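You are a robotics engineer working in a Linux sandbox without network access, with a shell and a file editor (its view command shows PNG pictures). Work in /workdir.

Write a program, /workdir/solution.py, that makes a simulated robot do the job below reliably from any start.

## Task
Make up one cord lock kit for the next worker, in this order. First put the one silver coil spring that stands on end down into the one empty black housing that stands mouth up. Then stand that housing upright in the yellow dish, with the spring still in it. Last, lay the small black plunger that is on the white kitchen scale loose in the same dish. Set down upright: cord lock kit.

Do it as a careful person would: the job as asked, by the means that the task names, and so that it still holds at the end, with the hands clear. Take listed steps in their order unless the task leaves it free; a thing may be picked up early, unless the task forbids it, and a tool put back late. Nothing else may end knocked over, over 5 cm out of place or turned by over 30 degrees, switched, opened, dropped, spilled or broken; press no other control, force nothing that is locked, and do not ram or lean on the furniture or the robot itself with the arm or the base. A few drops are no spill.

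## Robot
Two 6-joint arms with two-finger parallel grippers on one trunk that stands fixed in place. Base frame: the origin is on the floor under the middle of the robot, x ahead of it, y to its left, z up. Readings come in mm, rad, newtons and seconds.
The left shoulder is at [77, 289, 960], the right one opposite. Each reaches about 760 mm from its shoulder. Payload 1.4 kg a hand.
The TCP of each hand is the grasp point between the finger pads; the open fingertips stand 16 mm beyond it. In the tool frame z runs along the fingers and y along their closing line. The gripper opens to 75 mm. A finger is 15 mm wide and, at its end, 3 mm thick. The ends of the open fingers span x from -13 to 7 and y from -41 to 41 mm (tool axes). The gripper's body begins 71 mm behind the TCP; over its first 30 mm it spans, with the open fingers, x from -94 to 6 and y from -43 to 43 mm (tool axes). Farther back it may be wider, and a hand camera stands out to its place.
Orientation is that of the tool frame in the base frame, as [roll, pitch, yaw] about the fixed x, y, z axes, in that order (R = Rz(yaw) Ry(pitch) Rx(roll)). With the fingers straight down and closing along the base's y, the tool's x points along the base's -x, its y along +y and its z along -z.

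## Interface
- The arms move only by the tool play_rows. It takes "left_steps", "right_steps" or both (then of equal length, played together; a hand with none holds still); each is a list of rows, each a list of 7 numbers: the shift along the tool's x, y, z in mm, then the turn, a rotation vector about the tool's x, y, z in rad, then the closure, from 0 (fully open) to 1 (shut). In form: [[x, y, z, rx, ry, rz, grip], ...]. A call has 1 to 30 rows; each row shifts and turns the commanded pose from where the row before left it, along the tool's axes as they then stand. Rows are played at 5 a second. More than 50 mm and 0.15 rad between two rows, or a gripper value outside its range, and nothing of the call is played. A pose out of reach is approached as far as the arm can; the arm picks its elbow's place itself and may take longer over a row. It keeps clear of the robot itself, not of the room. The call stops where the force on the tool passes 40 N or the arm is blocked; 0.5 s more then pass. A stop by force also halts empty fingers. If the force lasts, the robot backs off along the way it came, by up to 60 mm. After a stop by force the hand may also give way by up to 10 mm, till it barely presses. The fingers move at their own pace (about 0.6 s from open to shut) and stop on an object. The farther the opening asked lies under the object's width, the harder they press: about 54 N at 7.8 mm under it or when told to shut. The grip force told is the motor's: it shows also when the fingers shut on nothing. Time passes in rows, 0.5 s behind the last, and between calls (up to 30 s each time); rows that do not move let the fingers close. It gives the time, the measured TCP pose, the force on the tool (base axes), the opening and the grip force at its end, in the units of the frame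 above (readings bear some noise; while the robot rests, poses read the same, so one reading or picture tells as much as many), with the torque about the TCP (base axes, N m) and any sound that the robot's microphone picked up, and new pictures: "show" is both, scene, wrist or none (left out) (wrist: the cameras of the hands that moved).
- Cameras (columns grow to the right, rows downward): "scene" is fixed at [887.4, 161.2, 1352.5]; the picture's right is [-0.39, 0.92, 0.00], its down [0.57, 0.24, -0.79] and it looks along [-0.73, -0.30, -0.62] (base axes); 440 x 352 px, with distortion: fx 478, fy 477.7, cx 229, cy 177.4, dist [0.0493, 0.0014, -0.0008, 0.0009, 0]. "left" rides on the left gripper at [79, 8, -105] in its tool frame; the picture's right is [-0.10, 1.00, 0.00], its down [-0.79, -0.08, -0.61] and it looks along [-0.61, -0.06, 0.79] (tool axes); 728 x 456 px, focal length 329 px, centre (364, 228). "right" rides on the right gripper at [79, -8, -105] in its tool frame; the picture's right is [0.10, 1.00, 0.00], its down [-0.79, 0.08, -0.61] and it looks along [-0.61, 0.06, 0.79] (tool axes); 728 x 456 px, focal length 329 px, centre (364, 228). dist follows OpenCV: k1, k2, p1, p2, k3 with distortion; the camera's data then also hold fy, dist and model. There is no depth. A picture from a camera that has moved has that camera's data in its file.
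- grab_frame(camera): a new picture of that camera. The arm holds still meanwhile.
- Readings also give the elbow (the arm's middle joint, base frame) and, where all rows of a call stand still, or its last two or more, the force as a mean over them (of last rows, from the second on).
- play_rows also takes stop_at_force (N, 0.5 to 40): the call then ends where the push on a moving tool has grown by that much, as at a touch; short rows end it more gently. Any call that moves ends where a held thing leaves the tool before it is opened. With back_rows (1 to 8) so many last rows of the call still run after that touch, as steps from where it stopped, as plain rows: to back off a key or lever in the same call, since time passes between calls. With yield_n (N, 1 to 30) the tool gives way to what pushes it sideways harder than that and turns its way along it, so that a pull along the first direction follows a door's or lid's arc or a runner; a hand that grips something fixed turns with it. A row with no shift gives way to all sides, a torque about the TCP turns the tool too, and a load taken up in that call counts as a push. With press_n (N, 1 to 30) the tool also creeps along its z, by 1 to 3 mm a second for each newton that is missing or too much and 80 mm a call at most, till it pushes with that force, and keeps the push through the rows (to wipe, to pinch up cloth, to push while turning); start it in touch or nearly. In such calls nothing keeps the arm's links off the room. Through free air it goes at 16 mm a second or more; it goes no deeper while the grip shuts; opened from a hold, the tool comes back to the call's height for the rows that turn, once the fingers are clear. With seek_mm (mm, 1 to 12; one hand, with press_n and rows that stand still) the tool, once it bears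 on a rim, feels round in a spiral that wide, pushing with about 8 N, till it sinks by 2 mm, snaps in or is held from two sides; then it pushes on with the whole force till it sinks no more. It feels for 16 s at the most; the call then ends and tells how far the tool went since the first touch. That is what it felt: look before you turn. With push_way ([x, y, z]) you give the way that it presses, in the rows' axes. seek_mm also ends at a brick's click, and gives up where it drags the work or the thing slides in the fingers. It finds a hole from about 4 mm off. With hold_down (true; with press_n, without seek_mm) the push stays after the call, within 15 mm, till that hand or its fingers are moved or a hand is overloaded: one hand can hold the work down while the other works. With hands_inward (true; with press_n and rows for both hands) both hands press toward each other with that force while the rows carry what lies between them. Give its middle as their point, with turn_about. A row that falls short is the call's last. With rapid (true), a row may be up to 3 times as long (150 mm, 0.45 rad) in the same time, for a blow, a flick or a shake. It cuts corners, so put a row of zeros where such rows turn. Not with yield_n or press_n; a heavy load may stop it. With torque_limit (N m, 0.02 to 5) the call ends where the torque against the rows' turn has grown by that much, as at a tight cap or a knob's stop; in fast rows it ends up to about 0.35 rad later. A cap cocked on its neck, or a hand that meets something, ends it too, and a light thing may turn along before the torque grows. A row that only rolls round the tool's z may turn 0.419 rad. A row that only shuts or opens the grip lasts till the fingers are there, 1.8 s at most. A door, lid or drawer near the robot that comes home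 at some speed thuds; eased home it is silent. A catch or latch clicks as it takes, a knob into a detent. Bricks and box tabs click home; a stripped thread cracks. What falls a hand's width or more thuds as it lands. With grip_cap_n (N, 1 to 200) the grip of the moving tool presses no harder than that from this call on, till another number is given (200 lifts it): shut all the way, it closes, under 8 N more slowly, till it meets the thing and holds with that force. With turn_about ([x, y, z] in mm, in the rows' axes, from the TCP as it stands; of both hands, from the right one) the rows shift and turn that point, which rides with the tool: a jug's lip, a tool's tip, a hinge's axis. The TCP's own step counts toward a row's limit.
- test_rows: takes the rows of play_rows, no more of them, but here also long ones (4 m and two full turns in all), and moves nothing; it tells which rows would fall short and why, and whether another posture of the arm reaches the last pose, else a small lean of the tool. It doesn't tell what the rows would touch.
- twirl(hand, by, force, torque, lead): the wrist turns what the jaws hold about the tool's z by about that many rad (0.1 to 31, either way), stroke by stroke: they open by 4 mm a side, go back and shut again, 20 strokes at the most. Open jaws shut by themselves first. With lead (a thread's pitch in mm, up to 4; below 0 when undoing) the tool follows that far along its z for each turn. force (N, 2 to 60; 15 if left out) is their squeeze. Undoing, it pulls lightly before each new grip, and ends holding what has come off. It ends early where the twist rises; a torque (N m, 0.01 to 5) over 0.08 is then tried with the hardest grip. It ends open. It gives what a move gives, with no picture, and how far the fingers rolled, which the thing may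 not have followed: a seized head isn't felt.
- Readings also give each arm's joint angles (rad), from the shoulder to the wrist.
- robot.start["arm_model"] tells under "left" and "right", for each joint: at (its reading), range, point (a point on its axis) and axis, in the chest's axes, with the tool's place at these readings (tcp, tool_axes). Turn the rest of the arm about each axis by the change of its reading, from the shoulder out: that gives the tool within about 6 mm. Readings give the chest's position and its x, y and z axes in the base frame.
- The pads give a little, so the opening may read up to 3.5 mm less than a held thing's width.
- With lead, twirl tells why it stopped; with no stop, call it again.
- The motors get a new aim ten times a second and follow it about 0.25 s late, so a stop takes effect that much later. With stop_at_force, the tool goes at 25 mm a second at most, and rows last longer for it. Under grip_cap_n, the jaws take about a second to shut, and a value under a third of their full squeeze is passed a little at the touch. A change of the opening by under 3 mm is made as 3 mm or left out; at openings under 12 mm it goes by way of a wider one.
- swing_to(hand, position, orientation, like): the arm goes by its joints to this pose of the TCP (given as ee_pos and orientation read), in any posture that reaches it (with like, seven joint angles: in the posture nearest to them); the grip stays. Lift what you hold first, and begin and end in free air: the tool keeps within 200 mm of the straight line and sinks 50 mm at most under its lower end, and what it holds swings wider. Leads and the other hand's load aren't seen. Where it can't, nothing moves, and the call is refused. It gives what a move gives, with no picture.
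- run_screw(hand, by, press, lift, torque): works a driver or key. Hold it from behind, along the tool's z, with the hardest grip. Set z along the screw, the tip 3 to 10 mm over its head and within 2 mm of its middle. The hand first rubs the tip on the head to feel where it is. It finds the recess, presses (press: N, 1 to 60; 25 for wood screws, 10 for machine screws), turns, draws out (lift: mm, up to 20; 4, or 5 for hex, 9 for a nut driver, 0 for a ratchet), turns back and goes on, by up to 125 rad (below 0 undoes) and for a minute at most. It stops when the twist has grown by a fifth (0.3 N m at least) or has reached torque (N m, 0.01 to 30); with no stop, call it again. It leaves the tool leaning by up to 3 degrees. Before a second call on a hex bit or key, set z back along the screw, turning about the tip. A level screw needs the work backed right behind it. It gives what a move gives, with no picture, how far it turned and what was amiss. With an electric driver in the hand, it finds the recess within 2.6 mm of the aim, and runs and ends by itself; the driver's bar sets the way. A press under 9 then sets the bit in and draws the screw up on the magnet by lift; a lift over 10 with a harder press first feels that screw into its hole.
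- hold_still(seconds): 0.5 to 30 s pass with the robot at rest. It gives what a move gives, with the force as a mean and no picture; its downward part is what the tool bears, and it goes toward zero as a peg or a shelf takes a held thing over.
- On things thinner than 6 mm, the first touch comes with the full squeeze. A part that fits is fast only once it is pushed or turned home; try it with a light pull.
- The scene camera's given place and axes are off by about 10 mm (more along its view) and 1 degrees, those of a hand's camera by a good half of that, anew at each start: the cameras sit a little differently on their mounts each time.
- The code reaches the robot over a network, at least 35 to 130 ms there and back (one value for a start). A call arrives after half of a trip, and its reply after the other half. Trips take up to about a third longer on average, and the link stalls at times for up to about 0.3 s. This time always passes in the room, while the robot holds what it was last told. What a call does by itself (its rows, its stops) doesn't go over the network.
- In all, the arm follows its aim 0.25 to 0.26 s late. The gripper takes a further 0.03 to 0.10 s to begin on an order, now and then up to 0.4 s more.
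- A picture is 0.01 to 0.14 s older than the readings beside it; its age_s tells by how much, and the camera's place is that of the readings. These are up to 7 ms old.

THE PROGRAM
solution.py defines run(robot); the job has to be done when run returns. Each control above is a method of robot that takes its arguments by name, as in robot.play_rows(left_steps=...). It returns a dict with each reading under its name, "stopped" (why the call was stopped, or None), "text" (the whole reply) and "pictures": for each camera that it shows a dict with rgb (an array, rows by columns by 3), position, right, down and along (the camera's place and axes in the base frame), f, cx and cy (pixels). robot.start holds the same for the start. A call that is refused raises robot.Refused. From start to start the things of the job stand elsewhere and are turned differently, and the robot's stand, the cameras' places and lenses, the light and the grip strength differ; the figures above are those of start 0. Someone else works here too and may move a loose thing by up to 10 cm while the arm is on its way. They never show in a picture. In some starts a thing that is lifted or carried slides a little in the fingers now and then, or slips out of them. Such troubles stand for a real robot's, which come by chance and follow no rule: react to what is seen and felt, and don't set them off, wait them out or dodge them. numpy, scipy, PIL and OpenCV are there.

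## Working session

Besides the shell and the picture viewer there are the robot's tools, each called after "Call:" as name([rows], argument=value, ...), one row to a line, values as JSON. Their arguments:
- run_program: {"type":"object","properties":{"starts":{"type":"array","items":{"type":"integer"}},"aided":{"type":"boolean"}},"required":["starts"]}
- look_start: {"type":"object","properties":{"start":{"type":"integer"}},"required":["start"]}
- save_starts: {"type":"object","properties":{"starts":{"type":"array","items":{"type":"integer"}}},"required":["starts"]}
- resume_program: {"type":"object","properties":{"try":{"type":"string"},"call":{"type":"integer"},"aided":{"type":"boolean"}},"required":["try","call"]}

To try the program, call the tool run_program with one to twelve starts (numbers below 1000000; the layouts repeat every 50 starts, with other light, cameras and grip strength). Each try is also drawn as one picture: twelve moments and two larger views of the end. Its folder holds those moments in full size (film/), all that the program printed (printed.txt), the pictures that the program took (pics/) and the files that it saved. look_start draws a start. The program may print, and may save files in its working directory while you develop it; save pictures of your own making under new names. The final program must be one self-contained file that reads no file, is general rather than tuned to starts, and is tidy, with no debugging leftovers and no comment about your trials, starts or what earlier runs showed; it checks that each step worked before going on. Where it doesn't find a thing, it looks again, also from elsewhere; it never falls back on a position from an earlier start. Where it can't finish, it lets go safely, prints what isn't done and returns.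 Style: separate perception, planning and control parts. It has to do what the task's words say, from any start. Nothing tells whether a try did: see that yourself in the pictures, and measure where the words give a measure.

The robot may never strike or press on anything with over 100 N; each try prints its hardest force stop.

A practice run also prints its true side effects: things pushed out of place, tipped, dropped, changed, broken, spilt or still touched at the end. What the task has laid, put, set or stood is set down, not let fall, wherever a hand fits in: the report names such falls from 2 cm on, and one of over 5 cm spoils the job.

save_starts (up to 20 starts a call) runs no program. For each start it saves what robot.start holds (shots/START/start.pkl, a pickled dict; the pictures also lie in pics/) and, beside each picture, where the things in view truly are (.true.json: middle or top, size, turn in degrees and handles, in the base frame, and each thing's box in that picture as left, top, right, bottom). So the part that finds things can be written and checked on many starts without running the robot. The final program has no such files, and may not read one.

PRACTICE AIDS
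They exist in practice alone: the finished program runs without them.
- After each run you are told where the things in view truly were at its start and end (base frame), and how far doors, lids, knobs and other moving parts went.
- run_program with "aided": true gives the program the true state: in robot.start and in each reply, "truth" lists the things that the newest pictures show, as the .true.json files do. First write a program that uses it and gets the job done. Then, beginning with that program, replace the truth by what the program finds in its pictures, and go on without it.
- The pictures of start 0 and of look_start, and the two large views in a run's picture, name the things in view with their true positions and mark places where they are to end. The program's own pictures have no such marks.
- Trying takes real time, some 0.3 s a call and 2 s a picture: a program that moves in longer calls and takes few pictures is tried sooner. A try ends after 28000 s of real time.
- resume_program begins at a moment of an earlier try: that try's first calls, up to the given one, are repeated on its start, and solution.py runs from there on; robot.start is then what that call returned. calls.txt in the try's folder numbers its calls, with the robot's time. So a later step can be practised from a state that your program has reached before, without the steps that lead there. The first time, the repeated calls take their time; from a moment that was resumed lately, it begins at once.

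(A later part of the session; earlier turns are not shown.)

View /workdir/m.png

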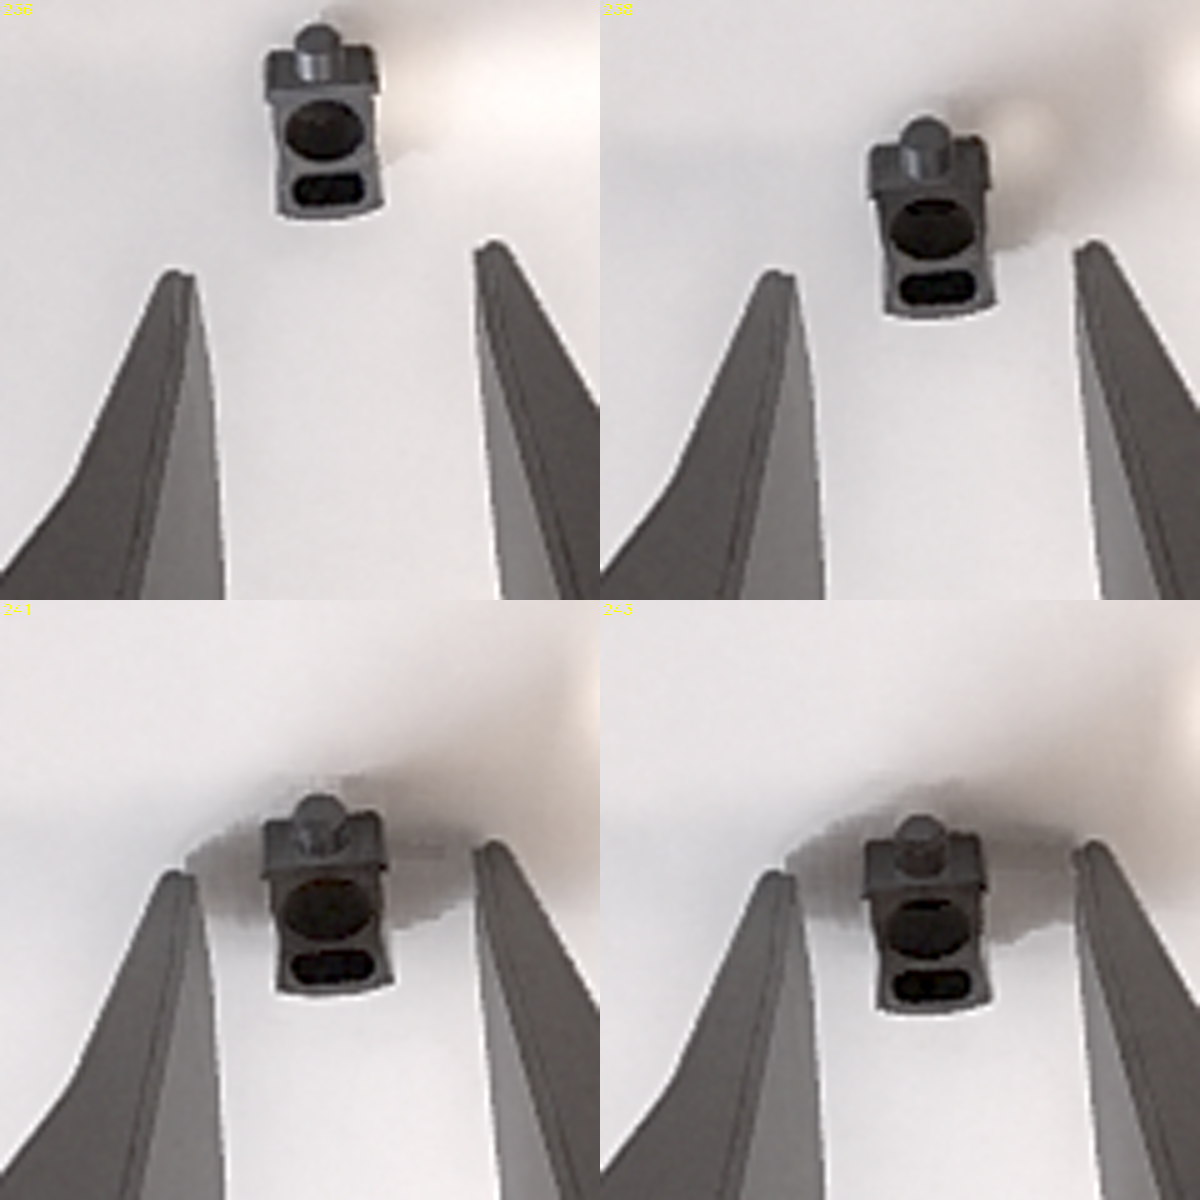

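```bash
cd /workdir; ls; wc -l src/*.py; cat src/f_job.py
```

```text
all.pkl
ba.py
build.py
cal0.pkl
cal26.pkl
cal8.pkl
calfit.py
calfit2.py
calfit3.py
crops.py
d1.py
d2.py
d3.py
d4.py
d5.py
dev_tail.py
ds
dsl.py
e1.py
e10.py
e11.py
e12.py
e13.py
e14.py
e15.py
e16.py
e2.py
e3.py
e4.py
e5.py
e6.py
e7.py
e8.py
e9.py
ed.py
em.pk
exp_base.py
fingers.pkl
fingfit.py
fingfit2.py
h_new.py
hv.pkl
ins.sh
kin.py
lg.sh
lib.py
lin.pkl
m.png
m1.png
mkds.py
mkexp.py
mont.py
moves.pkl
nov.pkl
o1.txt
o2.txt
p1.py
p2.py
p3.py
p4.py
p5.py
pics
pl_dark.pkl
r31.pkl
rect.py
replay.py
runs
scalefit.py
shots
sol_015.py
sol_016.py
sol_017.py
sol_021.py
sol_023.py
solution.py
src
src_021
src_028
src_038
src_042
start0
summ.py
t1.py
t10.py
t11.py
t12.py
t13.py
t14.py
t15.py
t16.py
t17.py
t18.py
t19.py
t2.py
t20.py
t21.py
t22.py
t23.py
t24.py
t25.py
t26.py
t27.py
t28.py
t29.py
t3.py
t30.py
t31.py
t32.py
t33.py
t34.py
t35.py
t36.py
t37.py
t38.py
t39.py
t4.py
t40.py
t41.py
t42.py
t43.py
t44.py
t45.py
t46.py
t47.py
t48.py
t49.py
t5.py
t50.py
t51.py
t52.py
t53.py
t54.py
t54_021_start14.pkl
t54_021_start17.pkl
t55.py
t56.py
t57.py
t58.py
t59.py
t6.py
t60.py
t61.py
t62.py
t63.py
t64.py
t65.py
t66.py
t67.py
t68.py
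t69.py
t7.py
t70.py
t71.py
t72.py
t73.py
t74.py
t75.py
t8.py
t80.py
t81.py
t82.py
t83.py
t9.py
tab.py
vw.py
  112 src/a_geom.py
  252 src/b2_things.py
  325 src/b_see.py
  199 src/c_world.py
  246 src/d_plan.py
  185 src/e_arm.py
  589 src/f_job.py
 1908 total


# ---------------------------------------------------------------- control: looking

class Lookout:
    """Moves the hands' cameras about to calibrate them and to find things."""

    CALIBRATION_VIEWS = ((190, 0, 12, 0), (150, -45, 0, 0), (110, -45, 20, 10), (100, 0, 5, -12), (150, 45, 0, 0),
                         (110, 40, 20, 0), (150, 0, 30, 12), (120, -20, 8, 0), (120, 20, 15, -8), (170, -30, 5, 8))
    SWEEP = ((380, 170), (560, 170), (520, -20), (380, 350))
    AROUND = np.array([(0, 0), (-70, 60), (-70, -60), (70, 0)])

    def __init__(self, robot):
        self.robot, self.world = robot, World(robot.start)
        self.arms = {hand: Arm(robot, hand, self.world) for hand in HANDS}
        self.first_views = [View(robot.start["pictures"]["scene"])] + [self.world.view(hand, robot.start) for hand in HANDS]
        self.active, self.calibrated = None, set()

    def place(self, name):
        return self.world.place(self.world.things[name])

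    def activate(self, hand):
        """That arm, with the other one out of its way."""
        for other in HANDS:
            if other != hand and self.active in (None, other):
                self.arms[other].park()
        self.active = hand
        return self.arms[hand]

    def use(self, hand):
        if hand not in self.calibrated:
            self.calibrate(hand)
        return self.activate(hand)

    def overviews(self, hands, near=None):
        """Sets of wide views from high up: of the surroundings of a place, or else of the whole table."""
        if near is None:
            yield self.first_views
        for hand in hands:
            side = 1 if hand == "left" else -1
            for x, y in np.array(self.SWEEP) * [1, side] if near is None else near[:2] + self.AROUND:
                pose = look_pose(self.world, hand, np.array([x, y, self.world.table]), 240, lead=0.3, least_height=OVER_ALL)
                if pose is not None and self.activate(hand).visit(pose, OVER_ALL):
                    yield [self.arms[hand].look()]
        if self.active and not self.arms[self.active].held:
            self.arms[self.active].park()
        yield [View(self.robot.grab_frame(camera="scene")["pictures"]["scene"])]

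    def calibrate(self, hand):
        """Look at the scale from several poses, with the fingers standing out against it."""
        world = self.world
        if "scale" in world.things and self.calibrate_over_scale(self.activate(hand)):
            return
        for views in self.overviews(HANDS):
            for _, pose in sorted((locate_scale(view, world.table) for view in views), key=lambda fit: -fit[0]):
                if pose is not None:
                    world.expect("scale", pose, pose[2])
                    if self.calibrate_over_scale(self.activate(hand)):
                        return
        raise Trouble("the scale was not found")

    def calibrate_over_scale(self, arm):
        world, good, fingers = self.world, 0, [0, 0]
        for k, (distance, *angles) in enumerate(self.CALIBRATION_VIEWS):
            pose = look_pose(world, arm.hand, self.place("scale") + SCALE_TOP * UP, distance, *np.radians(angles), -0.06)
            arm.spread((50, 34, 60)[k % 3])
            if not arm.visit(pose, 100):
                continue
            view = arm.look()
            view.finger_edges = find_fingers(view, 12 if min(fingers) else 40)
            for edges in view.finger_edges:
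                fingers[int(edges.points[0, 1] > 0)] += 1
            edges = find_scale(view, world.table, world.things["scale"].pose)
            if edges is not None:
                world.note(view, "scale", edges)
                good += 1
            world.adjust(view, 4)
            dbg("cal", arm.hand, k, good, fingers, world.things["scale"].pose, world.table)  #DBG
            if good >= 7 and min(fingers) >= 3 or k >= 3 and not good:
                break
        if good >= 3 and min(fingers) >= 1:
            self.calibrated.add(arm.hand)
        return arm.hand in self.calibrated

    def sight(self, arm, name, within=130.0, bearing=False):
        """Take a picture and find a thing within some mm of where it was; tells whether it was found.

        With bearing, the fingertips bear on the ground beside it.
        """
        world, view = self.world, arm.look()
        place = self.place(name)
        if name == "dish":
            edges = find_dish(view, world.table, place)
        elif name == "plunger":
            scale = world.support(place)[0] == "scale" and find_scale(view, world.table, world.things["scale"].pose)
            if scale:
                world.note(view, "scale", scale)
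            edges = find_plunger(view, place, within, world.dark_things())
        else:
            thing, flat = world.things[name], unit(view.camera.p - place - HOUSING_TOP * UP)[2] < 0.42
            edges = track_housing(view, place, thing.pose[2]) if name == "housing" and thing.seen and flat else None
            edges = edges or find_upright(view, name, place, within, world.off_scale)
        if edges is not None:
            dbg("see", name, edges.place - place, round(np.degrees(edges.yaw)), getattr(view, "dbg", 0), *(["glint", float(glint_in_mouth(view, edges.place, edges.yaw))] if name == "housing" else []))  #DBG
            world.note(view, name, edges)
        else: dbg("see", name, "NOT FOUND", getattr(view, "dbg", 0))  #DBG
        if bearing and world.things[name].seen:
            view.bears_beside, world.things[name].felt_by = world.things[name], arm.hand
        world.adjust(view)
        self.view = view
        return edges is not None

    def inspect(self, arm, name, within=130.0):
        """Look at a thing from afar and then from near; tells whether it is there."""
        arm.spread(40)
        views = [(110, 0), (90, 0.4), (90, -0.4)] if name == "dish" else [(100, 0), (45, 0.7), (45, -0.7), (45, 0)]
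        found = 0
        for k, (distance, swing) in enumerate(views):
            if k == 0 and self.world.things[name].seen and name != "dish":
                distance = 60
            if not arm.visit(look_pose(self.world, arm.hand, self.place(name) + 20 * UP, distance, swing, lead=0.15)):
                continue
            found += self.sight(arm, name, within)
            if found >= 2 and self.world.things[name].seen >= (2 if name == "dish" else 3) or k == 1 and not found:
                break
        return min(found, self.world.things[name].seen) >= 2

    def spring_inside(self, arm):
        """Look steeply into the housing along its long side, from where its cord hole doesn't glint."""
        for distance, swing in ((45, 0.0), (80, 0.3), (80, -0.3), (35, 0.2), (35, -0.2), (110, 0.0)):
            swing += off_line(self.world, arm.hand)
            pose = look_pose(self.world, arm.hand, self.place("housing") + 20 * UP, distance, swing, lead=0.3)
            if arm.visit(pose) and self.sight(arm, "housing"):
                place, yaw = self.place("housing"), self.world.things["housing"].pose[2]
                along = abs(unit((self.view.camera.p - place) * [1, 1, 0]) @ heading(yaw)) > 0.75
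                if along and glint_in_mouth(self.view, place, yaw) > 1.45:
                    return True
        return False

    def free_spot(self, hand):
        """The nearest place for the housing that a picture shows to be bare, or None."""
        arm, spots = self.use(hand), work_spots(self.world, hand)
        while spots:
            if arm.visit(look_pose(self.world, hand, spots[0], 160, lead=0.22)):
                view = arm.look()
                for spot in spots:
                    if is_bare(view, spot):
                        return spot
            spots = [spot for spot in spots if np.linalg.norm(spot - spots[0]) > 70]
        return None

    def leads(self, name, views):
        """Places where these views may show a thing, likeliest first."""
        table = self.world.table
        if name == "dish":
            return [edges.place for edges in (find_dish(view, table) for view in views) if edges is not None]
        found = [spot for view in views for spot in spots(view, table, name == "spring")]
        return [place for _, place in sorted(found, key=lambda spot: -spot[0])
                if place[0] > 200 and self.world.off_scale(place)]

    def locate(self, name, hand=None):
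        """Find a thing from near: where it was last, else by following the leads in wider views."""
        world, tried = self.world, []
        last = self.place(name) if name in world.things else None
        if last is not None and self.inspect(self.use(hand or self.hand_for(last)), name):
            return
        for views in self.overviews([hand] if hand else HANDS if last is None else [self.active], last):
            for place in self.leads(name, views)[:4]:
                chosen = hand or self.hand_for(place)
                if (world.kinematics[chosen].distance(place) > (800 if name == "dish" else 660)
                        or any(np.linalg.norm(place - p) < 25 for p in tried)
                        or last is not None and np.linalg.norm(place - last) > 200):
                    continue
                tried.append(place)
                arm = self.use(chosen)
                world.expect(name, place)
                if self.inspect(arm, name, 70):
                    return
        world.things.pop(name, None)
        raise Trouble(f"the {name} was not found")

    def hand_for(self, place):
        if self.active and self.world.kinematics[self.active].distance(place) < 600:
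            return self.active
        return nearest_hands(self.world, place)[0]


# ---------------------------------------------------------------- control: the job

class Held:
    """A thing between the fingers: its foot's place and its axes in the tool frame, and where it was taken."""

    def __init__(self, name, place, yaw, p, R):
        self.name, self.origin = name, (place, R)
        self.foot, self.axes = R.T @ (place - p) * [1, 0, 1], R.T @ turn(yaw * UP)


class Job(Lookout):
    GRIP_FORCE = {"spring": 4, "housing": 14, "plunger": 12}
    HELD_WIDTH = {"spring": (3.5, 7.5), "housing": (7.5, 13.5), "plunger": (6.0, 22.0)}

    def __init__(self, robot):
        super().__init__(robot)
        self.inserted = self.loaded = self.plunger_turned = False
        self.pull_left = LONGEST_PULL

    def watch(self, arm, thing, bearing=False):
        """Look at a thing that should not have moved; tells whether it was seen."""
        seen = self.sight(arm, thing.name, bearing=bearing)
        if self.world.things[thing.name] is not thing:
            self.world.alarms += 1
            raise Trouble(f"the {thing.name} is no longer where it was")
        return seen

    def straddle(self, grasp, heights):
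        """Bring the open fingers down astride a thing through these heights over the hold, looking on the way."""
        arm, thing, unseen = self.use(grasp.hand), self.world.things[grasp.name], 0
        arm.spread(grasp.opening)
        p, R = grasp.pose(self.world.place(thing))
        arm.travel(p + 40 * UP, R)
        for height in heights:
            unseen = 0 if self.watch(arm, thing) else unseen + 1
            if unseen > 1:
                raise Trouble(f"the {thing.name} is no longer in view")
            arm.move(*grasp.pose(self.world.place(thing) + height * UP), 4, settle=True)
        return arm

    def close_in(self, arm, grasp, height, within):
        """Bring the fingers to rest at a height over the hold, within so many mm along, across and up."""
        thing = self.world.things[grasp.name]
        for slack in np.linspace(1, 2, 12):
            self.watch(arm, thing)
            p, R = grasp.pose(self.world.place(thing) + height * UP)
            miss = (p - arm.pose()[0]) @ turn(grasp.yaw * UP)
            dbg("take", grasp.name, "miss", miss)  #DBG
            if (np.abs(miss) < slack * np.array(within)).all():
                return
            arm.move(p, R, 4, settle=True)
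        raise Trouble(f"the fingers did not come to rest at the {grasp.name}")

    def feel_ground(self, arm, grasp):
        """Lower the fingers astride a thing till they touch what it rests on, to know how high that is."""
        world, thing = self.world, self.world.things[grasp.name]
        foot = world.place(thing)
        if grasp.room(world, foot - (arm.tip() - foot)[2] * UP) < 1.5:
            return
        for depth in (6, 12):
            arm.shift((foot[2] - depth - arm.tip()[2]) * UP, 2.0, joints=arm.IN_PLANE)
            dbg("feel", grasp.name, (arm.tip() - foot)[2], np.array(arm.reply[arm.hand + "_contact_force"]))  #DBG
            if (arm.tip() - foot)[2] > 3.5 - depth:
                self.watch(arm, thing, bearing=True)
                dbg("felt", thing.pose[3], world.table, world.place(thing) - foot)  #DBG
                break
        for other in world.things.values():
            if {thing.name, other.name} == {"spring", "housing"} and not other.felt_by:
                other.pose[3] = thing.pose[3]

    def take(self, grasp):
        """Close in on a thing and grip it."""
        world, name, thing = self.world, grasp.name, self.world.things[grasp.name]
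        over = 2.0 if name == "plunger" else 0.0
        arm = self.straddle(grasp, (22, 9, over))
        if name != "housing" and not thing.felt_by:
            self.feel_ground(arm, grasp)
            arm.move(*grasp.pose(self.place(name) + over * UP), 4, settle=True)
        self.close_in(arm, grasp, over, (1.2, 0.8, 0.7) if name == "spring" else (1.5, 0.8, 1.5))
< truncated lines 441-459 >
...RY_HEIGHT - arm.foot()[2]) * UP, 10, tolerance=15)
        arm.look(); tru(arm)  #DBG

    def set_down(self, arm, place, R, opening, feel=True):
        """Lower the held thing to a place and on till it bears, let go and draw the hand up."""
        arm.carry(place + 8 * UP, R, 6, settle=True)
        for depth in range(0, 13, 3):
            before = (arm.foot() - place)[2]
            arm.carry(place - depth * UP, R, 4)
            height = (arm.foot() - place)[2]
            dbg("set", arm.foot() - place)  #DBG
            if height + depth > 3.5 and before - height < 1.2 or height < 2.5 and not feel:
                break
        held, foot, axes = arm.held, arm.foot(), arm.pose()[1] @ arm.held.axes
        dbg("set", foot - place); arm.look(); tru(arm)  #DBG
        arm.open(opening)
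        arm.look(); tru(arm)  #DBG
        self.world.expect(held.name, foot, np.arctan2(axes[1, 0], axes[0, 0]))
        arm.shift(30 * UP, 8)

    def line_up(self, name, hand, spot=None):
        """Put a thing on a spot, or where it is, with its long side pointing along that hand's arm."""
        place = self.place(name)
        holders = nearest_hands(self.world, place) if name == "plunger" else sorted(HANDS, key=lambda other: other != hand)
        plan = plan_turn(self.world, holders, name, hand, place if spot is None else spot)
        if plan is None:
            raise Trouble(f"the {name} is out of reach")
        grasp, R = plan
        dbg("TURN", name, grasp.hand, np.degrees(grasp.pitch), spot)  #DBG
        if grasp.hand != self.active:
            self.locate(name, grasp.hand)
        arm = self.take(grasp)
        spot = arm.held.origin[0] if spot is None else np.r_[spot[:2], arm.held.origin[0][2]]
        height = 9 if name == "plunger" or np.linalg.norm(spot - arm.foot()) < 10 else CARRY_HEIGHT
        arm.shift(height * UP, 7, tolerance=15)
        arm.carry(spot + height * UP, R, 8 if height < 10 else 22)
        self.set_down(arm, spot, R, 22)
        self.locate(name, hand)

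    def spring_into_housing(self):
        world = self.world
        self.locate("spring")
        hand = nearest_hands(world, self.place("spring"), self.place("housing"))[0]
        if hand != self.active:
            self.locate("spring", hand)
            self.locate("housing", hand)
        awkward = world.kinematics[hand].distance(self.place("housing")) > UPRIGHT_REACH or not plan_spring(world, hand)
        spot = self.free_spot(hand) if awkward else None
        if spot is not None or abs(off_line(world, hand)) > 0.2:
            self.line_up("housing", hand, spot)
        grasp = plan_spring(world, hand)
        if grasp is None:
            raise Trouble("the spring is out of reach")
        dbg("SPRING", grasp.hand, np.degrees([grasp.pitch, off_line(world, hand)]))  #DBG
        beside = Grasp(hand, "housing", along_housing(world, hand), grasp.pitch, WAYS["housing"][0][1])
        if not world.things["housing"].felt_by and beside.room(world, self.place("housing")) > 3:
            self.feel_ground(self.straddle(beside, (20, 0)), beside)
            self.arms[hand].shift(30 * UP, 8)
        arm = self.take(grasp)
        self.lift(arm)
        for aside in (0, 0, 0.35, -0.35, 0, 0.7, -0.7):
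            if self.hover(arm, self.over_housing(arm, grasp), aside) and self.insert(arm):
                self.inserted = True
                return self.seat_spring(hand)
            arm.shift(max(12 - self.spring_offset(arm)[2], 2) * UP, 3, joints=arm.IN_PLANE)
        raise Trouble("the spring did not go into the housing")

    def over_housing(self, arm, grasp):
        """Carry the held spring to over the housing, wherever that now is; gives the hand's axes."""
        world = self.world
        for _ in range(3):
            housing, R = world.things["housing"], grasp.turned(along_housing(world, arm.hand))
            arm.carry(np.r_[housing.pose[:2], world.table + CARRY_HEIGHT], R, 22)
            if not self.sight(arm, "housing"):
                self.locate("housing", arm.hand)
            elif world.things["housing"] is housing:
                return R
            if abs(off_line(world, arm.hand)) > 0.4:
                raise Trouble("the housing has been turned")
            world.things["housing"].pose[3] = housing.pose[3]
        raise Trouble("the housing doesn't stay in view")

    def hover(self, arm, R, aside):
        """Bring the held spring to rest over the mouth, so many mm aside of its middle; tells whether it got there."""
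        housing = self.world.things["housing"]
        seen = housing.seen
        arm.carry(self.place("housing") + (HOUSING_TOP + 12) * UP, R, 4, settle=True)
        for slack in np.linspace(1, 2, 12):
            along, across, height = self.aim_spring(arm)
            if not 3.5 < height < 8.5 or abs(along) > 1.2 * slack or abs(across - aside) > 1.5:
                arm.carry(self.place("housing") + (HOUSING_TOP + 6) * UP, R, 4, settle=True)
            elif abs(across - aside) > 0.2 * slack:
                arm.sidestep(across - aside)
            else:
                return self.world.things["housing"] is housing and housing.seen > seen
        return False

    def sink(self, arm, depth, middle=True, settle=False):
        """Lower the held spring's foot to a depth in the mouth, or in its middle; gives its offset and depth."""
        along, _, height = self.spring_offset(arm)
        arm.shift(-middle * along * heading(arm.kinematics.bearing(arm.foot())) - (height + depth) * UP, 2.0,
                  settle=settle, joints=arm.IN_PLANE)
        along, _, height = self.spring_offset(arm)
        dbg("sink", depth, settle, along, -height); arm.look(); tru(arm)  #DBG
        return along, -height

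    def insert(self, arm):
        """Lower the held spring into the mouth and let go of it over the bore; tells whether it got there."""
        along, depth = self.sink(arm, 4.5)
        entered = depth > 3.0
        if not entered and depth > 1.5 and -0.9 < along < 1.3:
            along, depth = self.sink(arm, 5.8, middle=False)
            entered = depth > 3.5
        if not entered or abs(along) > 2.0:
            return False
        for slack in np.linspace(0.5, 1.3, 6):
            if abs(along) < slack and 3.5 < depth < 7.7:
                arm.open(15)
                arm.look(); tru(arm)  #DBG
                arm.shift(30 * UP, 8)
                return True
            along, depth = self.sink(arm, 5.8, settle=True)
        return False

    def seat_spring(self, hand):
        """Pinch along the mouth just over its rim, till nothing is felt there: that rights a spring which has caught."""
        world, arm = self.world, self.arms[hand]
        grasp = next(holds(world, [hand], "housing", ways=ALONG_MOUTH), None)
        if grasp is None:
            return
        world.expect("housing", self.place("housing"), world.things["housing"].pose[2])
        self.sight(arm, "housing")
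        over = HOUSING_TOP + 2.5 - lowest_tip(*grasp.pose(np.zeros(3)), 0)[2]
        self.straddle(grasp, (over + 10, over))
        for _ in range(4):
            self.close_in(arm, grasp, over, (2.5, 0.7, 0.9))
            arm.grip(self.GRIP_FORCE["spring"])
            width = arm.opening
            dbg("PINCH", width, (arm.tip() - self.place("housing"))[2]); arm.look(); tru(arm)  #DBG
            arm.open(grasp.opening)
            if width < EMPTY:
                return
            over += 1.5 * (width > self.HELD_WIDTH["spring"][1])
        raise Trouble("the spring does not drop into the housing")

    def spring_offset(self, arm):
        """The held spring's foot from the mouth: how far beyond it, to its right and over it."""
        R, off = arm.pose()[1], arm.foot() - self.place("housing") - HOUSING_TOP * UP
        return -off @ unit(R[:, 0] * [1, 1, 0]), -off @ unit(R[:, 1] * [1, 1, 0]), off[2]

    def aim_spring(self, arm):
        """Look at the held spring and the mouth beyond it; gives the spring's offset."""
        world, view, held = self.world, arm.look(), arm.held
        mask = np.zeros(view.grey.shape, np.uint8)
        fill_hull(mask, view.tool_camera.project(held.foot + SHAPES["spring"] @ held.axes.T))
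        clear = view.clear * (1 - cv2.dilate(mask, disc(3)))
        edges = trace_mouth(view, self.place("housing"), world.things["housing"].pose[2], clear)
        dbg("  mouth", None if edges is None else (edges.place - self.place("housing"), len(edges.points)))  #DBG
        if edges is not None:
            world.note(view, "housing", edges)
        world.adjust(view)
        dbg("aim", np.array(self.spring_offset(arm))); tru(arm)  #DBG
        return self.spring_offset(arm)

    def draw_dish_nearer(self, hand, p, R, pull):
        """Take the dish by its near rim and slide it a little toward the robot."""
        dbg("PULL", hand, pull)  #DBG
        arm, dish = self.use(hand), self.world.things["dish"]
        rim = p - self.place("dish")
        arm.spread(32)
        arm.travel(p - 45 * R[:, 2], R)
        for back in (30, 0):
            if not self.sight(arm, "dish") or self.world.things["dish"] is not dish:
                raise Trouble("the dish is no longer where it was")
            arm.move(self.place("dish") + rim - back * R[:, 2], R, 8, settle=True)
        arm.look(); tru(arm)  #DBG
        arm.open(9)
        arm.look(); tru(arm); dbg(arm.opening)  #DBG
        arm.shift(pull, 5)
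        arm.look(); tru(arm)  #DBG
        arm.open(32)
        arm.shift(-30 * R[:, 2], 8)
        before = self.place("dish")
        self.world.expect("dish", before + pull)
        self.locate("dish", hand)
        self.pull_left -= np.linalg.norm(self.place("dish") - before)
        tru(arm); dbg("left", self.pull_left)  #DBG

    def over_dish(self, arm, grasp, spot_for):
        """Carry the held thing to over its spot in the dish; gives that spot and the hand's axes."""
        checked = None
        for _ in range(4):
            dish, found = self.world.things["dish"], spot_for(self.world, grasp)
            if found is None:
                break
            spot, R = found
            arm.carry(np.r_[spot[:2], self.world.table + OVER_RIM], R, 22)
            tru(arm)  #DBG
            before = self.place("dish")
            if not self.sight(arm, "dish") and dish is not checked:
                self.locate("dish", arm.hand)
                checked = self.world.things["dish"]
            elif self.world.things["dish"] is dish:
                return spot + self.place("dish") - before, R
        raise Trouble("no spot in the dish is in reach")

    def housing_into_dish(self):
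        world = self.world
        self.locate("dish")
        hands = nearest_hands(world, self.place("dish"))
        if not serves_dish(world, hands[0], PITCHES[-2]):
            plan = plan_pull(world, self.pull_left) if self.pull_left > 10 else None
            if plan is not None:
                return self.draw_dish_nearer(*plan)
            if not serves_dish(world, hands[0], PITCHES[-1]):
                raise Trouble("the dish is out of reach")
        grasp = plan_housing(world, hands)
        if grasp is None:
            in_line = abs(off_line(world, hands[0])) < 0.2
            return self.line_up("housing", hands[0], self.free_spot(hands[0]) if in_line else None)
        dbg("HOUSING", grasp.hand, np.degrees([grasp.pitch, off_line(world, grasp.hand)]))  #DBG
        if grasp.hand != self.active:
            self.locate("dish", grasp.hand)
        self.locate("housing", grasp.hand)
        grasp = plan_housing(world, [grasp.hand]) or grasp
        arm = self.take(grasp)
        self.lift(arm)
        self.set_down(arm, *self.over_dish(arm, grasp, housing_spot), 21)

    def plunger_into_dish(self):
        world = self.world
        hands = nearest_hands(world, self.place("dish"))
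        grasp = plan_plunger(world, hands, PITCHES[-1] if self.plunger_turned else PITCHES[-3])
        if grasp is None:
            self.plunger_turned = True
            return self.line_up("plunger", hands[0], nearer_spot(world, hands[0]))
        dbg("PLUNGER", grasp.hand, np.degrees(grasp.pitch), grasp.opening)  #DBG
        if grasp.hand != self.active:
            self.locate("plunger", grasp.hand)
            grasp = plan_plunger(world, [grasp.hand], PITCHES[-1]) or grasp
        arm = self.take(grasp)
        self.lift(arm)
        self.set_down(arm, *self.over_dish(arm, grasp, plunger_spot), arm.opening + 7, False)

    def in_dish(self, name):
        return self.world.support(self.place(name))[0] == "dish"

    def next_step(self):
        """Look at how the work stands; gives the step to do, or None if all is done."""
        self.locate("housing")
        if self.inserted and not self.loaded:
            self.inserted = self.loaded = self.spring_inside(self.arms[self.active])
        if not self.loaded:
            return self.spring_into_housing
        if not self.in_dish("housing"):
            return self.housing_into_dish
        if "plunger" not in self.world.things:
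            self.world.expect("plunger", self.place("scale"))
        if self.in_dish("plunger") and len(dark_marks(self.view, dish_floor(self.world), 36, self.world.dark_things())):
            return None
        self.locate("plunger")
        return None if self.in_dish("plunger") else self.plunger_into_dish

    def recover(self):
        """Stand whatever the hand still holds back where it was taken, and draw the hand up."""
        arm = self.arms[self.active]
        if arm.held and arm.opening < EMPTY:
            self.world.expect(arm.held.name, arm.foot())
            arm.open(20)
        if arm.stopped:
            arm.regain()
        if arm.held:
            place, R = arm.held.origin
            arm.shift(max(self.world.table + OVER_RIM - arm.foot()[2], 0) * UP, 10, tolerance=np.inf)
            arm.carry(np.r_[place[:2], self.world.table + OVER_RIM], R, 22)
            self.set_down(arm, place, R, arm.opening + 10)
        arm.rise(60)

    def work(self):
        """Do step after step, and try again after a trouble; gives what is left undone, or None."""
        troubles = []
        for _ in range(20):
            try:
                if self.active:
                    self.recover()
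                if len(troubles) >= 8:
                    break
                step = self.next_step()
                if step is None:
                    return None
                step()
            except (Trouble, self.robot.Refused) as trouble:
                troubles.append(str(trouble))
                dbg("TROUBLE", trouble); print(len(_REC), trouble)  #DBG
                self.arms[self.active].look(); tru(self.arms[self.active])  #DBG
                if "not found" in str(trouble): break  #DBG
        return troubles[-1] if troubles else "the steps did not hold"


def run(robot):
    job = Job(robot)
    trouble = job.work()
    if trouble:
        print("Not done:", trouble)
    job.arms[job.active].park()
```

```bash
cd /workdir; sed -n 238,275p src/f_job.py; cat src/b2_things.py
```

```text
            arm.move(p, R, 4, settle=True)
        raise Trouble(f"the fingers did not come to rest at the {grasp.name}")

    def feel_ground(self, arm, grasp):
        """Lower the fingers astride a thing till they touch what it rests on, to know how high that is."""
        world, thing = self.world, self.world.things[grasp.name]
        foot = world.place(thing)
        if grasp.room(world, foot - (arm.tip() - foot)[2] * UP) < 1.5:
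            return
        for depth in (6, 12):
            arm.shift((foot[2] - depth - arm.tip()[2]) * UP, 2.0, joints=arm.IN_PLANE)
            dbg("feel", grasp.name, (arm.tip() - foot)[2], np.array(arm.reply[arm.hand + "_contact_force"]))  #DBG
            if (arm.tip() - foot)[2] > 3.5 - depth:
                self.watch(arm, thing, bearing=True)
                dbg("felt", thing.pose[3], world.table, world.place(thing) - foot)  #DBG
                break
        for other in world.things.values():
            if {thing.name, other.name} == {"spring", "housing"} and not other.felt_by:
                other.pose[3] = thing.pose[3]

    def take(self, grasp):
        """Close in on a thing and grip it."""
        world, name, thing = self.world, grasp.name, self.world.things[grasp.name]
        over = 2.0 if name == "plunger" else 0.0
        arm = self.straddle(grasp, (22, 9, over))
        if name != "housing" and not thing.felt_by:
            self.feel_ground(arm, grasp)
            arm.move(*grasp.pose(self.place(name) + over * UP), 4, settle=True)
        self.close_in(arm, grasp, over, (1.2, 0.8, 0.7) if name == "spring" else (1.5, 0.8, 1.5))
        if name == "plunger":
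            arm.shift((grasp.pose(self.place(name))[0][2] - arm.pose()[0][2] - 0.5) * UP, 1, settle=True, joints=arm.IN_PLANE)
            self.watch(arm, thing)
            dbg("take", name, "miss", grasp.pose(self.place(name))[0] - arm.pose()[0])  #DBG
        held = Held(name, self.place(name), thing.pose[2], *arm.pose())
        tru(arm)  #DBG
        arm.grip(self.GRIP_FORCE[name])
        dbg("gripped", name, arm.opening, arm.reply[arm.hand + "_finger_force"], held.foot)  #DBG
        least, most = self.HELD_WIDTH[name]


def spots(view, table, bright):
    """Places of small bright or dark things that stand alone on the table, likeliest first."""
    step, height = 2.0, SPRING_LENGTH / 2 if bright else HOUSING_TOP * 0.7
    grid, uv = view.plan(np.array([450.0, 0.0, table + height]), 450, step)
    known = (sample(view.clear, uv, 0) > 0.5) & ((grid - view.camera.p) @ view.camera.R[:, 2] > 30)
    sharpness = view.camera.f / np.linalg.norm(grid - view.camera.p, axis=-1) ** 2 * (view.camera.p[2] - table)
    known &= sharpness > 0.25
    values = np.log(sample(blur(view.rgb.min(2) if bright else view.rgb.max(2), 0.6), uv, 0) + 8)
    ground = cv2.medianBlur((45 * values).astype(np.uint8), 31).astype(np.float32) / 45
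    excess = (values - ground) * known
    strength = blur(excess if bright else -excess, (2.0 if bright else 3.5) / step)
    peaks = (strength == cv2.dilate(strength, disc(15 / step))) & (strength > 0.12) & known
    found = []
    for k in zip(*np.nonzero(peaks)):
        place = grid[k] - height * UP
        score = min(strength[k], prominence(view, place, bright))
        if score > 0.25:
            found.append((score, place))
    return sorted(found, key=lambda spot: -spot[0])


def looks_like_table(log_colour):
    return log_colour.max() < np.log(190) and np.ptp(log_colour) < 0.45


def prominence(view, place, bright):
    """By how much a small thing is brighter, or darker, than all of the table round it."""
    radius, height = (9, SPRING_LENGTH) if bright else (20, HOUSING_TOP)
    points, normals = outline(view.camera, place + np.vstack([ring(radius, 0, 16), ring(radius, height, 16)]), 32)
    gaps = np.array([1.0, 3.0, 6.0])[:, None, None] * max(view.camera.pixels_per_mm(place), 0.7)
    around = view.camera.project(points) + gaps * normals
    clear = sample(view.clear, around)
    if np.isnan(clear).mean() > 0.05 or (clear > 0.5).mean() < 0.6:
        return 0.0
    own = view.camera.project(place + np.vstack([ring(radius / 5, z * height, 8) for z in (0.3, 0.5, 0.7)]))
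    own, around = (np.log(np.stack([sample(view.rgb[..., c], uv, 0) for c in range(3)], -1) + 8)
                   for uv in (own, around[clear > 0.5]))
    ground = np.median(around, 0)
    if not looks_like_table(ground):
        return 0.0
    own, around = (colours.min(1) if bright else -colours.max(1) for colours in (own, around))
    return np.percentile(own, 65) - 2 * np.percentile(around, 90) + np.median(around)


def is_bare(view, place, radius=30.0):
    """Whether the view shows nothing but plain table round a place."""
    grid, uv = view.plan(place, radius + 10, 1.0)
    inside, around = (np.linalg.norm(grid - place, axis=-1) < radius + more for more in (0, 10))
    if not (sample(view.clear, uv[around], 0) > 0.5).all():
        return False
    colours = np.log(np.stack([sample(channel, uv, 0) for channel in cv2.split(view.rgb)], -1) + 8)
    colours[~around] = np.median(colours[inside], 0)
    ground = np.median(colours[inside], 0)
    return looks_like_table(ground) and np.abs(blur(colours, 1.5) - blur(colours, 6.0))[inside].max() < 0.2


def window(middle, half, zoom=4):
    """The pixel coordinates of a finely sampled square of the picture."""
    ticks = np.arange(-half, half, 1 / zoom)
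    return middle + np.stack(np.meshgrid(ticks, ticks), -1)


def nearest_blob(mask, uv, middle, bridge):
    """The pixels of the blob nearest to middle; gaps up to bridge samples wide don't split it."""
    if not mask.any():
        return None
    _, labels = cv2.connectedComponents(cv2.dilate(mask.astype(np.uint8), disc(bridge / 2)))
    labels = labels * mask
    areas = np.bincount(labels.ravel())
    areas[0] = 0
    distance = np.where(areas[labels] > 0.3 * areas.max(), np.linalg.norm(uv - middle, axis=-1), np.inf)
    return uv[labels == labels.flat[distance.argmin()]]


def enclose(camera, pixels, shape, place, axes, freedom, clear=None, halo=0.0):
    """Move a convex shape until it just encloses the pixels: by how many mm it misses, and its outline."""
    normals = ring(1.0, 0, 24)[:, :2]
    seen = pixels[(pixels @ normals.T).argmax(0)]
    if clear is not None:
        free = sample(clear, seen + 1.5 * normals, 0) > 0.5
        if free.sum() < 18:
            return np.inf, None
        normals, seen = normals[free], seen[free]
    freedom, moved = np.r_[freedom, 0.7], np.zeros(7)
    swell = halo
    for _ in range(8):
        points = shape[(camera.project(place + shape @ axes.T) @ normals.T).argmax(0)]
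        world = place + points @ axes.T
        error = ((camera.project(world) - seen) * normals).sum(1) + swell
        slope = camera.slope(world, normals)
        J = np.c_[slope, np.cross(world - place, slope), np.ones(len(slope))] * freedom
        step = -np.linalg.solve(J.T @ J + np.eye(7), J.T @ error + moved)
        moved += step
        step *= freedom
        place, axes, swell = place + step[:3], turn(step[3:6]) @ axes, swell + step[6]
    miss = np.sqrt(np.mean(error ** 2) + 0.25 * (swell - halo) ** 2) / camera.pixels_per_mm(place)
    return miss, Edges(points, seen, normals, 1.0, place, axes)


def glints(view, middle, half, pixels_per_mm):
    """The cluster of thin bright marks nearest to middle, which is how coiled wire shows."""
    uv = window(middle, half)
    marks = sample(cv2.morphologyEx(view.rgb.min(2), cv2.MORPH_TOPHAT, disc(max(2 * pixels_per_mm, 3))), uv, 0)
    ground, top = np.median(marks), np.percentile(marks, 99.3)
    if top < 3 * ground + 15:
        return None
    return nearest_blob(marks > ground + 0.35 * (top - ground), uv, middle, 10 * pixels_per_mm)


def find_spring(view, place):
    """The outline of a spring that stands near a place."""
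    camera, middle = view.camera, place + SPRING_LENGTH / 2 * UP
    size = camera.pixels_per_mm(middle)
    pixels = glints(view, camera.project(middle), 20 * size, size)
    if pixels is None:
        return None
    place = camera.on_level(pixels.mean(0), middle[2]) - SPRING_LENGTH / 2 * UP
    miss, edges = enclose(camera, pixels, SHAPES["spring"], place, np.eye(3), SLIDE, view.clear)
    view.dbg = miss
    return edges if miss < 0.6 + 0.5 / size else None


def edge_field(view, middle, half, zoom):
    """The direction of the colour edges in a window, as vectors of twice their angle, at most 1 long."""
    uv = window(middle, half, zoom)
    patch = np.stack([sample(channel, uv, 0) for channel in cv2.split(np.log(blur(view.rgb, 0.5) + 12))], -1)
    known = sample(cv2.erode(view.clear, disc(1)), uv, 0) > 0.5
    dx, dy = cv2.Sobel(patch, -1, 1, 0), cv2.Sobel(patch, -1, 0, 1)
    xx, yy, xy = (blur((a * b).sum(2), 0.5 * zoom) * known for a, b in ((dx, dx), (dy, dy), (dx, dy)))
    grain = np.median((xx + yy)[known]) if known.any() else 0.0
    return (np.stack([xx - yy, 2 * xy], -1) / (xx + yy + 4 * grain + 1e-6)[..., None]).astype(np.float32)


def match_housing(view, place, yaws, within, zoom=2):
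    """The score, mouth's pixel and yaw at which the outlines of a housing and its mouth lie best along edges."""
    camera, top = view.camera, place + HOUSING_TOP * UP
    middle, size = camera.project((place + top) / 2), camera.pixels_per_mm(top)
    half, reach = int(20 * size) + 2, int(within * size) + 1
    field, best = edge_field(view, middle, half + reach, zoom), (0.0, middle, 0.0)
    for yaw in yaws:
        score = 1.0
        for shape, count in ((HOUSING_BODY, 80), (SHAPES["housing"], 40)):
            points, normals = outline(camera, place + shape @ turn(yaw * UP).T, count)
            columns, rows = np.clip(np.round((camera.project(points) - middle + half) * zoom), 0, 2 * half * zoom - 1).T
            pattern = np.zeros((2 * half * zoom, 2 * half * zoom, 2), np.float32)
            nx, ny = normals.T
            np.add.at(pattern, (rows.astype(int), columns.astype(int)), np.c_[nx * nx - ny * ny, 2 * nx * ny] / count)
            score = score * np.sqrt(np.maximum(cv2.matchTemplate(field, pattern, cv2.TM_CCORR), 0))
        _, peak, _, at = cv2.minMaxLoc(score)
        if peak > best[0]:
            best = peak, camera.project(top) + np.array(at) / zoom - reach, yaw
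    return best


def find_housing(view, place):
    """The edge of the mouth of a housing that stands near a place; it is rough if the spring glints in it."""
    yaw = 0.0
    for turns, within, zoom, least in ((np.arange(0, 180, 10), 14, 2, 0.25), (np.arange(-8, 9, 2), 2, 3, 0.42)):
        score, pixel, yaw = match_housing(view, place, yaw + np.radians(turns), within, zoom)
        view.dbg = score
        if score < least:
            return None
        place = view.camera.on_level(pixel, place[2] + HOUSING_TOP) - HOUSING_TOP * UP
    edges = trace_mouth(view, place, yaw, view.clear) if glint_in_mouth(view, place, yaw) < 1.2 else None
    return edges or rough_mouth(view, place, yaw)


def track_housing(view, place, yaw):
    """Find a housing of known place and yaw again in a view too flat to tell its distance."""
    score, pixel, _ = match_housing(view, place, [yaw], 9, 3)
    view.dbg = score
    top = place + HOUSING_TOP * UP
    shift = view.camera.R[:, :2] @ (pixel - view.camera.project(top)) / view.camera.pixels_per_mm(top)
    return rough_mouth(view, place + shift, yaw) if score > 0.42 else None


def rough_mouth(view, place, yaw):
    axes = turn(yaw * UP)
    points, normals = outline(view.camera, place + SHAPES["housing"] @ axes.T, 24)
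    edges = Edges((points - place) @ axes, view.camera.project(points), normals, 1.0, place, axes)
    edges.roughness = 3.0
    return edges


def trace_mouth(view, place, yaw, clear):
    reach = max(1.0, 0.7 * view.camera.pixels_per_mm(place))
    edges = trace(view.camera, 1000 - view.grey, clear, SHAPES["housing"], place, turn(yaw * UP),
                  SLIDE_AND_TURN, (reach, reach, 1.0), 3, 44, along_mouth_side)
    return edges if edges is not None and edges.share > 0.7 else None


def along_mouth_side(points):
    return (np.abs(points[:, :2]) < np.array(MOUTH_SIZE) / 2 - 1).any(1)


def find_upright(view, name, place, within, possible):
    """The spring or the housing: at a place, or else at a likely spot within some mm of it, where that is possible."""
    def places():
        if view.shows(place + 15 * UP):
            yield place
        yield from [spot for _, spot in spots(view, place[2], name == "spring")
                    if np.linalg.norm(spot - place) < within and possible(spot)][:4]

    finds = ((find_spring if name == "spring" else find_housing)(view, spot) for spot in places())
    return next((edges for edges in finds if edges is not None and possible(edges.place)), None)


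def dark_marks(view, place, within, avoid):
    """Places of the plunger-sized dark marks near a place, strongest first, but none near those to avoid."""
    step, lift = 1.5, PLUNGER_HEIGHT / 2 * UP
    grid, uv = view.plan(place + lift, within + 20, step)
    values = np.log(sample(view.rgb.max(2), uv, 0) + 8)
    strength = blur(cv2.morphologyEx(values, cv2.MORPH_BLACKHAT, disc(13 / step)), 3.5 / step)
    peaks = (strength == cv2.dilate(strength, disc(9 / step))) & (strength > 0.2) & (sample(view.clear, uv, 0) > 0.5)
    peaks &= np.linalg.norm(grid - place - lift, axis=-1) < within
    for point in avoid:
        peaks &= np.linalg.norm(grid - view.camera.on_level(view.camera.project(point), grid[0, 0, 2]), axis=-1) > 13
    return grid[peaks][np.argsort(-strength[peaks])] - lift


def find_plunger(view, place, within, avoid):
    """The dark mark near a place that best has the plunger's outline."""
    fits = [outline_plunger(view, mark) for mark in dark_marks(view, place, within, avoid)[:4]]
    miss, edges = min(fits, key=lambda fit: fit[0], default=(np.inf, None))
    view.dbg = miss
    return edges if miss < 1.0 else None


def outline_plunger(view, place):
    """By how many mm a plunger lying near a place misses the sharp edges there, and its outline."""
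    camera = view.camera
    middle, size = camera.project(place + PLUNGER_HEIGHT / 2 * UP), camera.pixels_per_mm(place)
    uv = window(middle, 16 * size)
    smooth = blur(view.grey, 0.7)
    steepness = sample(np.hypot(cv2.Sobel(smooth, -1, 1, 0), cv2.Sobel(smooth, -1, 0, 1)) * view.clear, uv, 0)
    fits = [(np.inf, None)]
    for share in (0.5, 0.2):
        pixels = nearest_blob(steepness > share * np.percentile(steepness, 99.5), uv, middle, 8 * size)
        if pixels is not None and min(miss for miss, _ in fits) > 0.6:
            fits += [enclose(camera, pixels, SHAPES["plunger"], place, turn(yaw * UP), (20, 20, 1e-6, 1e-6, 1e-6, 1.0),
                             view.clear, 1.2) for yaw in np.arange(8) * np.pi / 4]
    return min(fits, key=lambda fit: fit[0])


def glint_in_mouth(view, place, yaw):
    """How much brighter than the housing's rim the brightest part of its inside is, as a ratio."""
    grid, uv = view.plan(place + HOUSING_TOP * UP, 9, 0.25)
    values = sample(view.rgb.min(2), uv, 0)
    beyond = (np.abs((grid - place) @ turn(yaw * UP))[..., :2] - np.array(MOUTH_SIZE) / 2).max(-1)
    return np.percentile(values[beyond < -0.3], 96) / (np.median(values[(beyond > 0.2) & (beyond < 1.4)]) + 3)
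```

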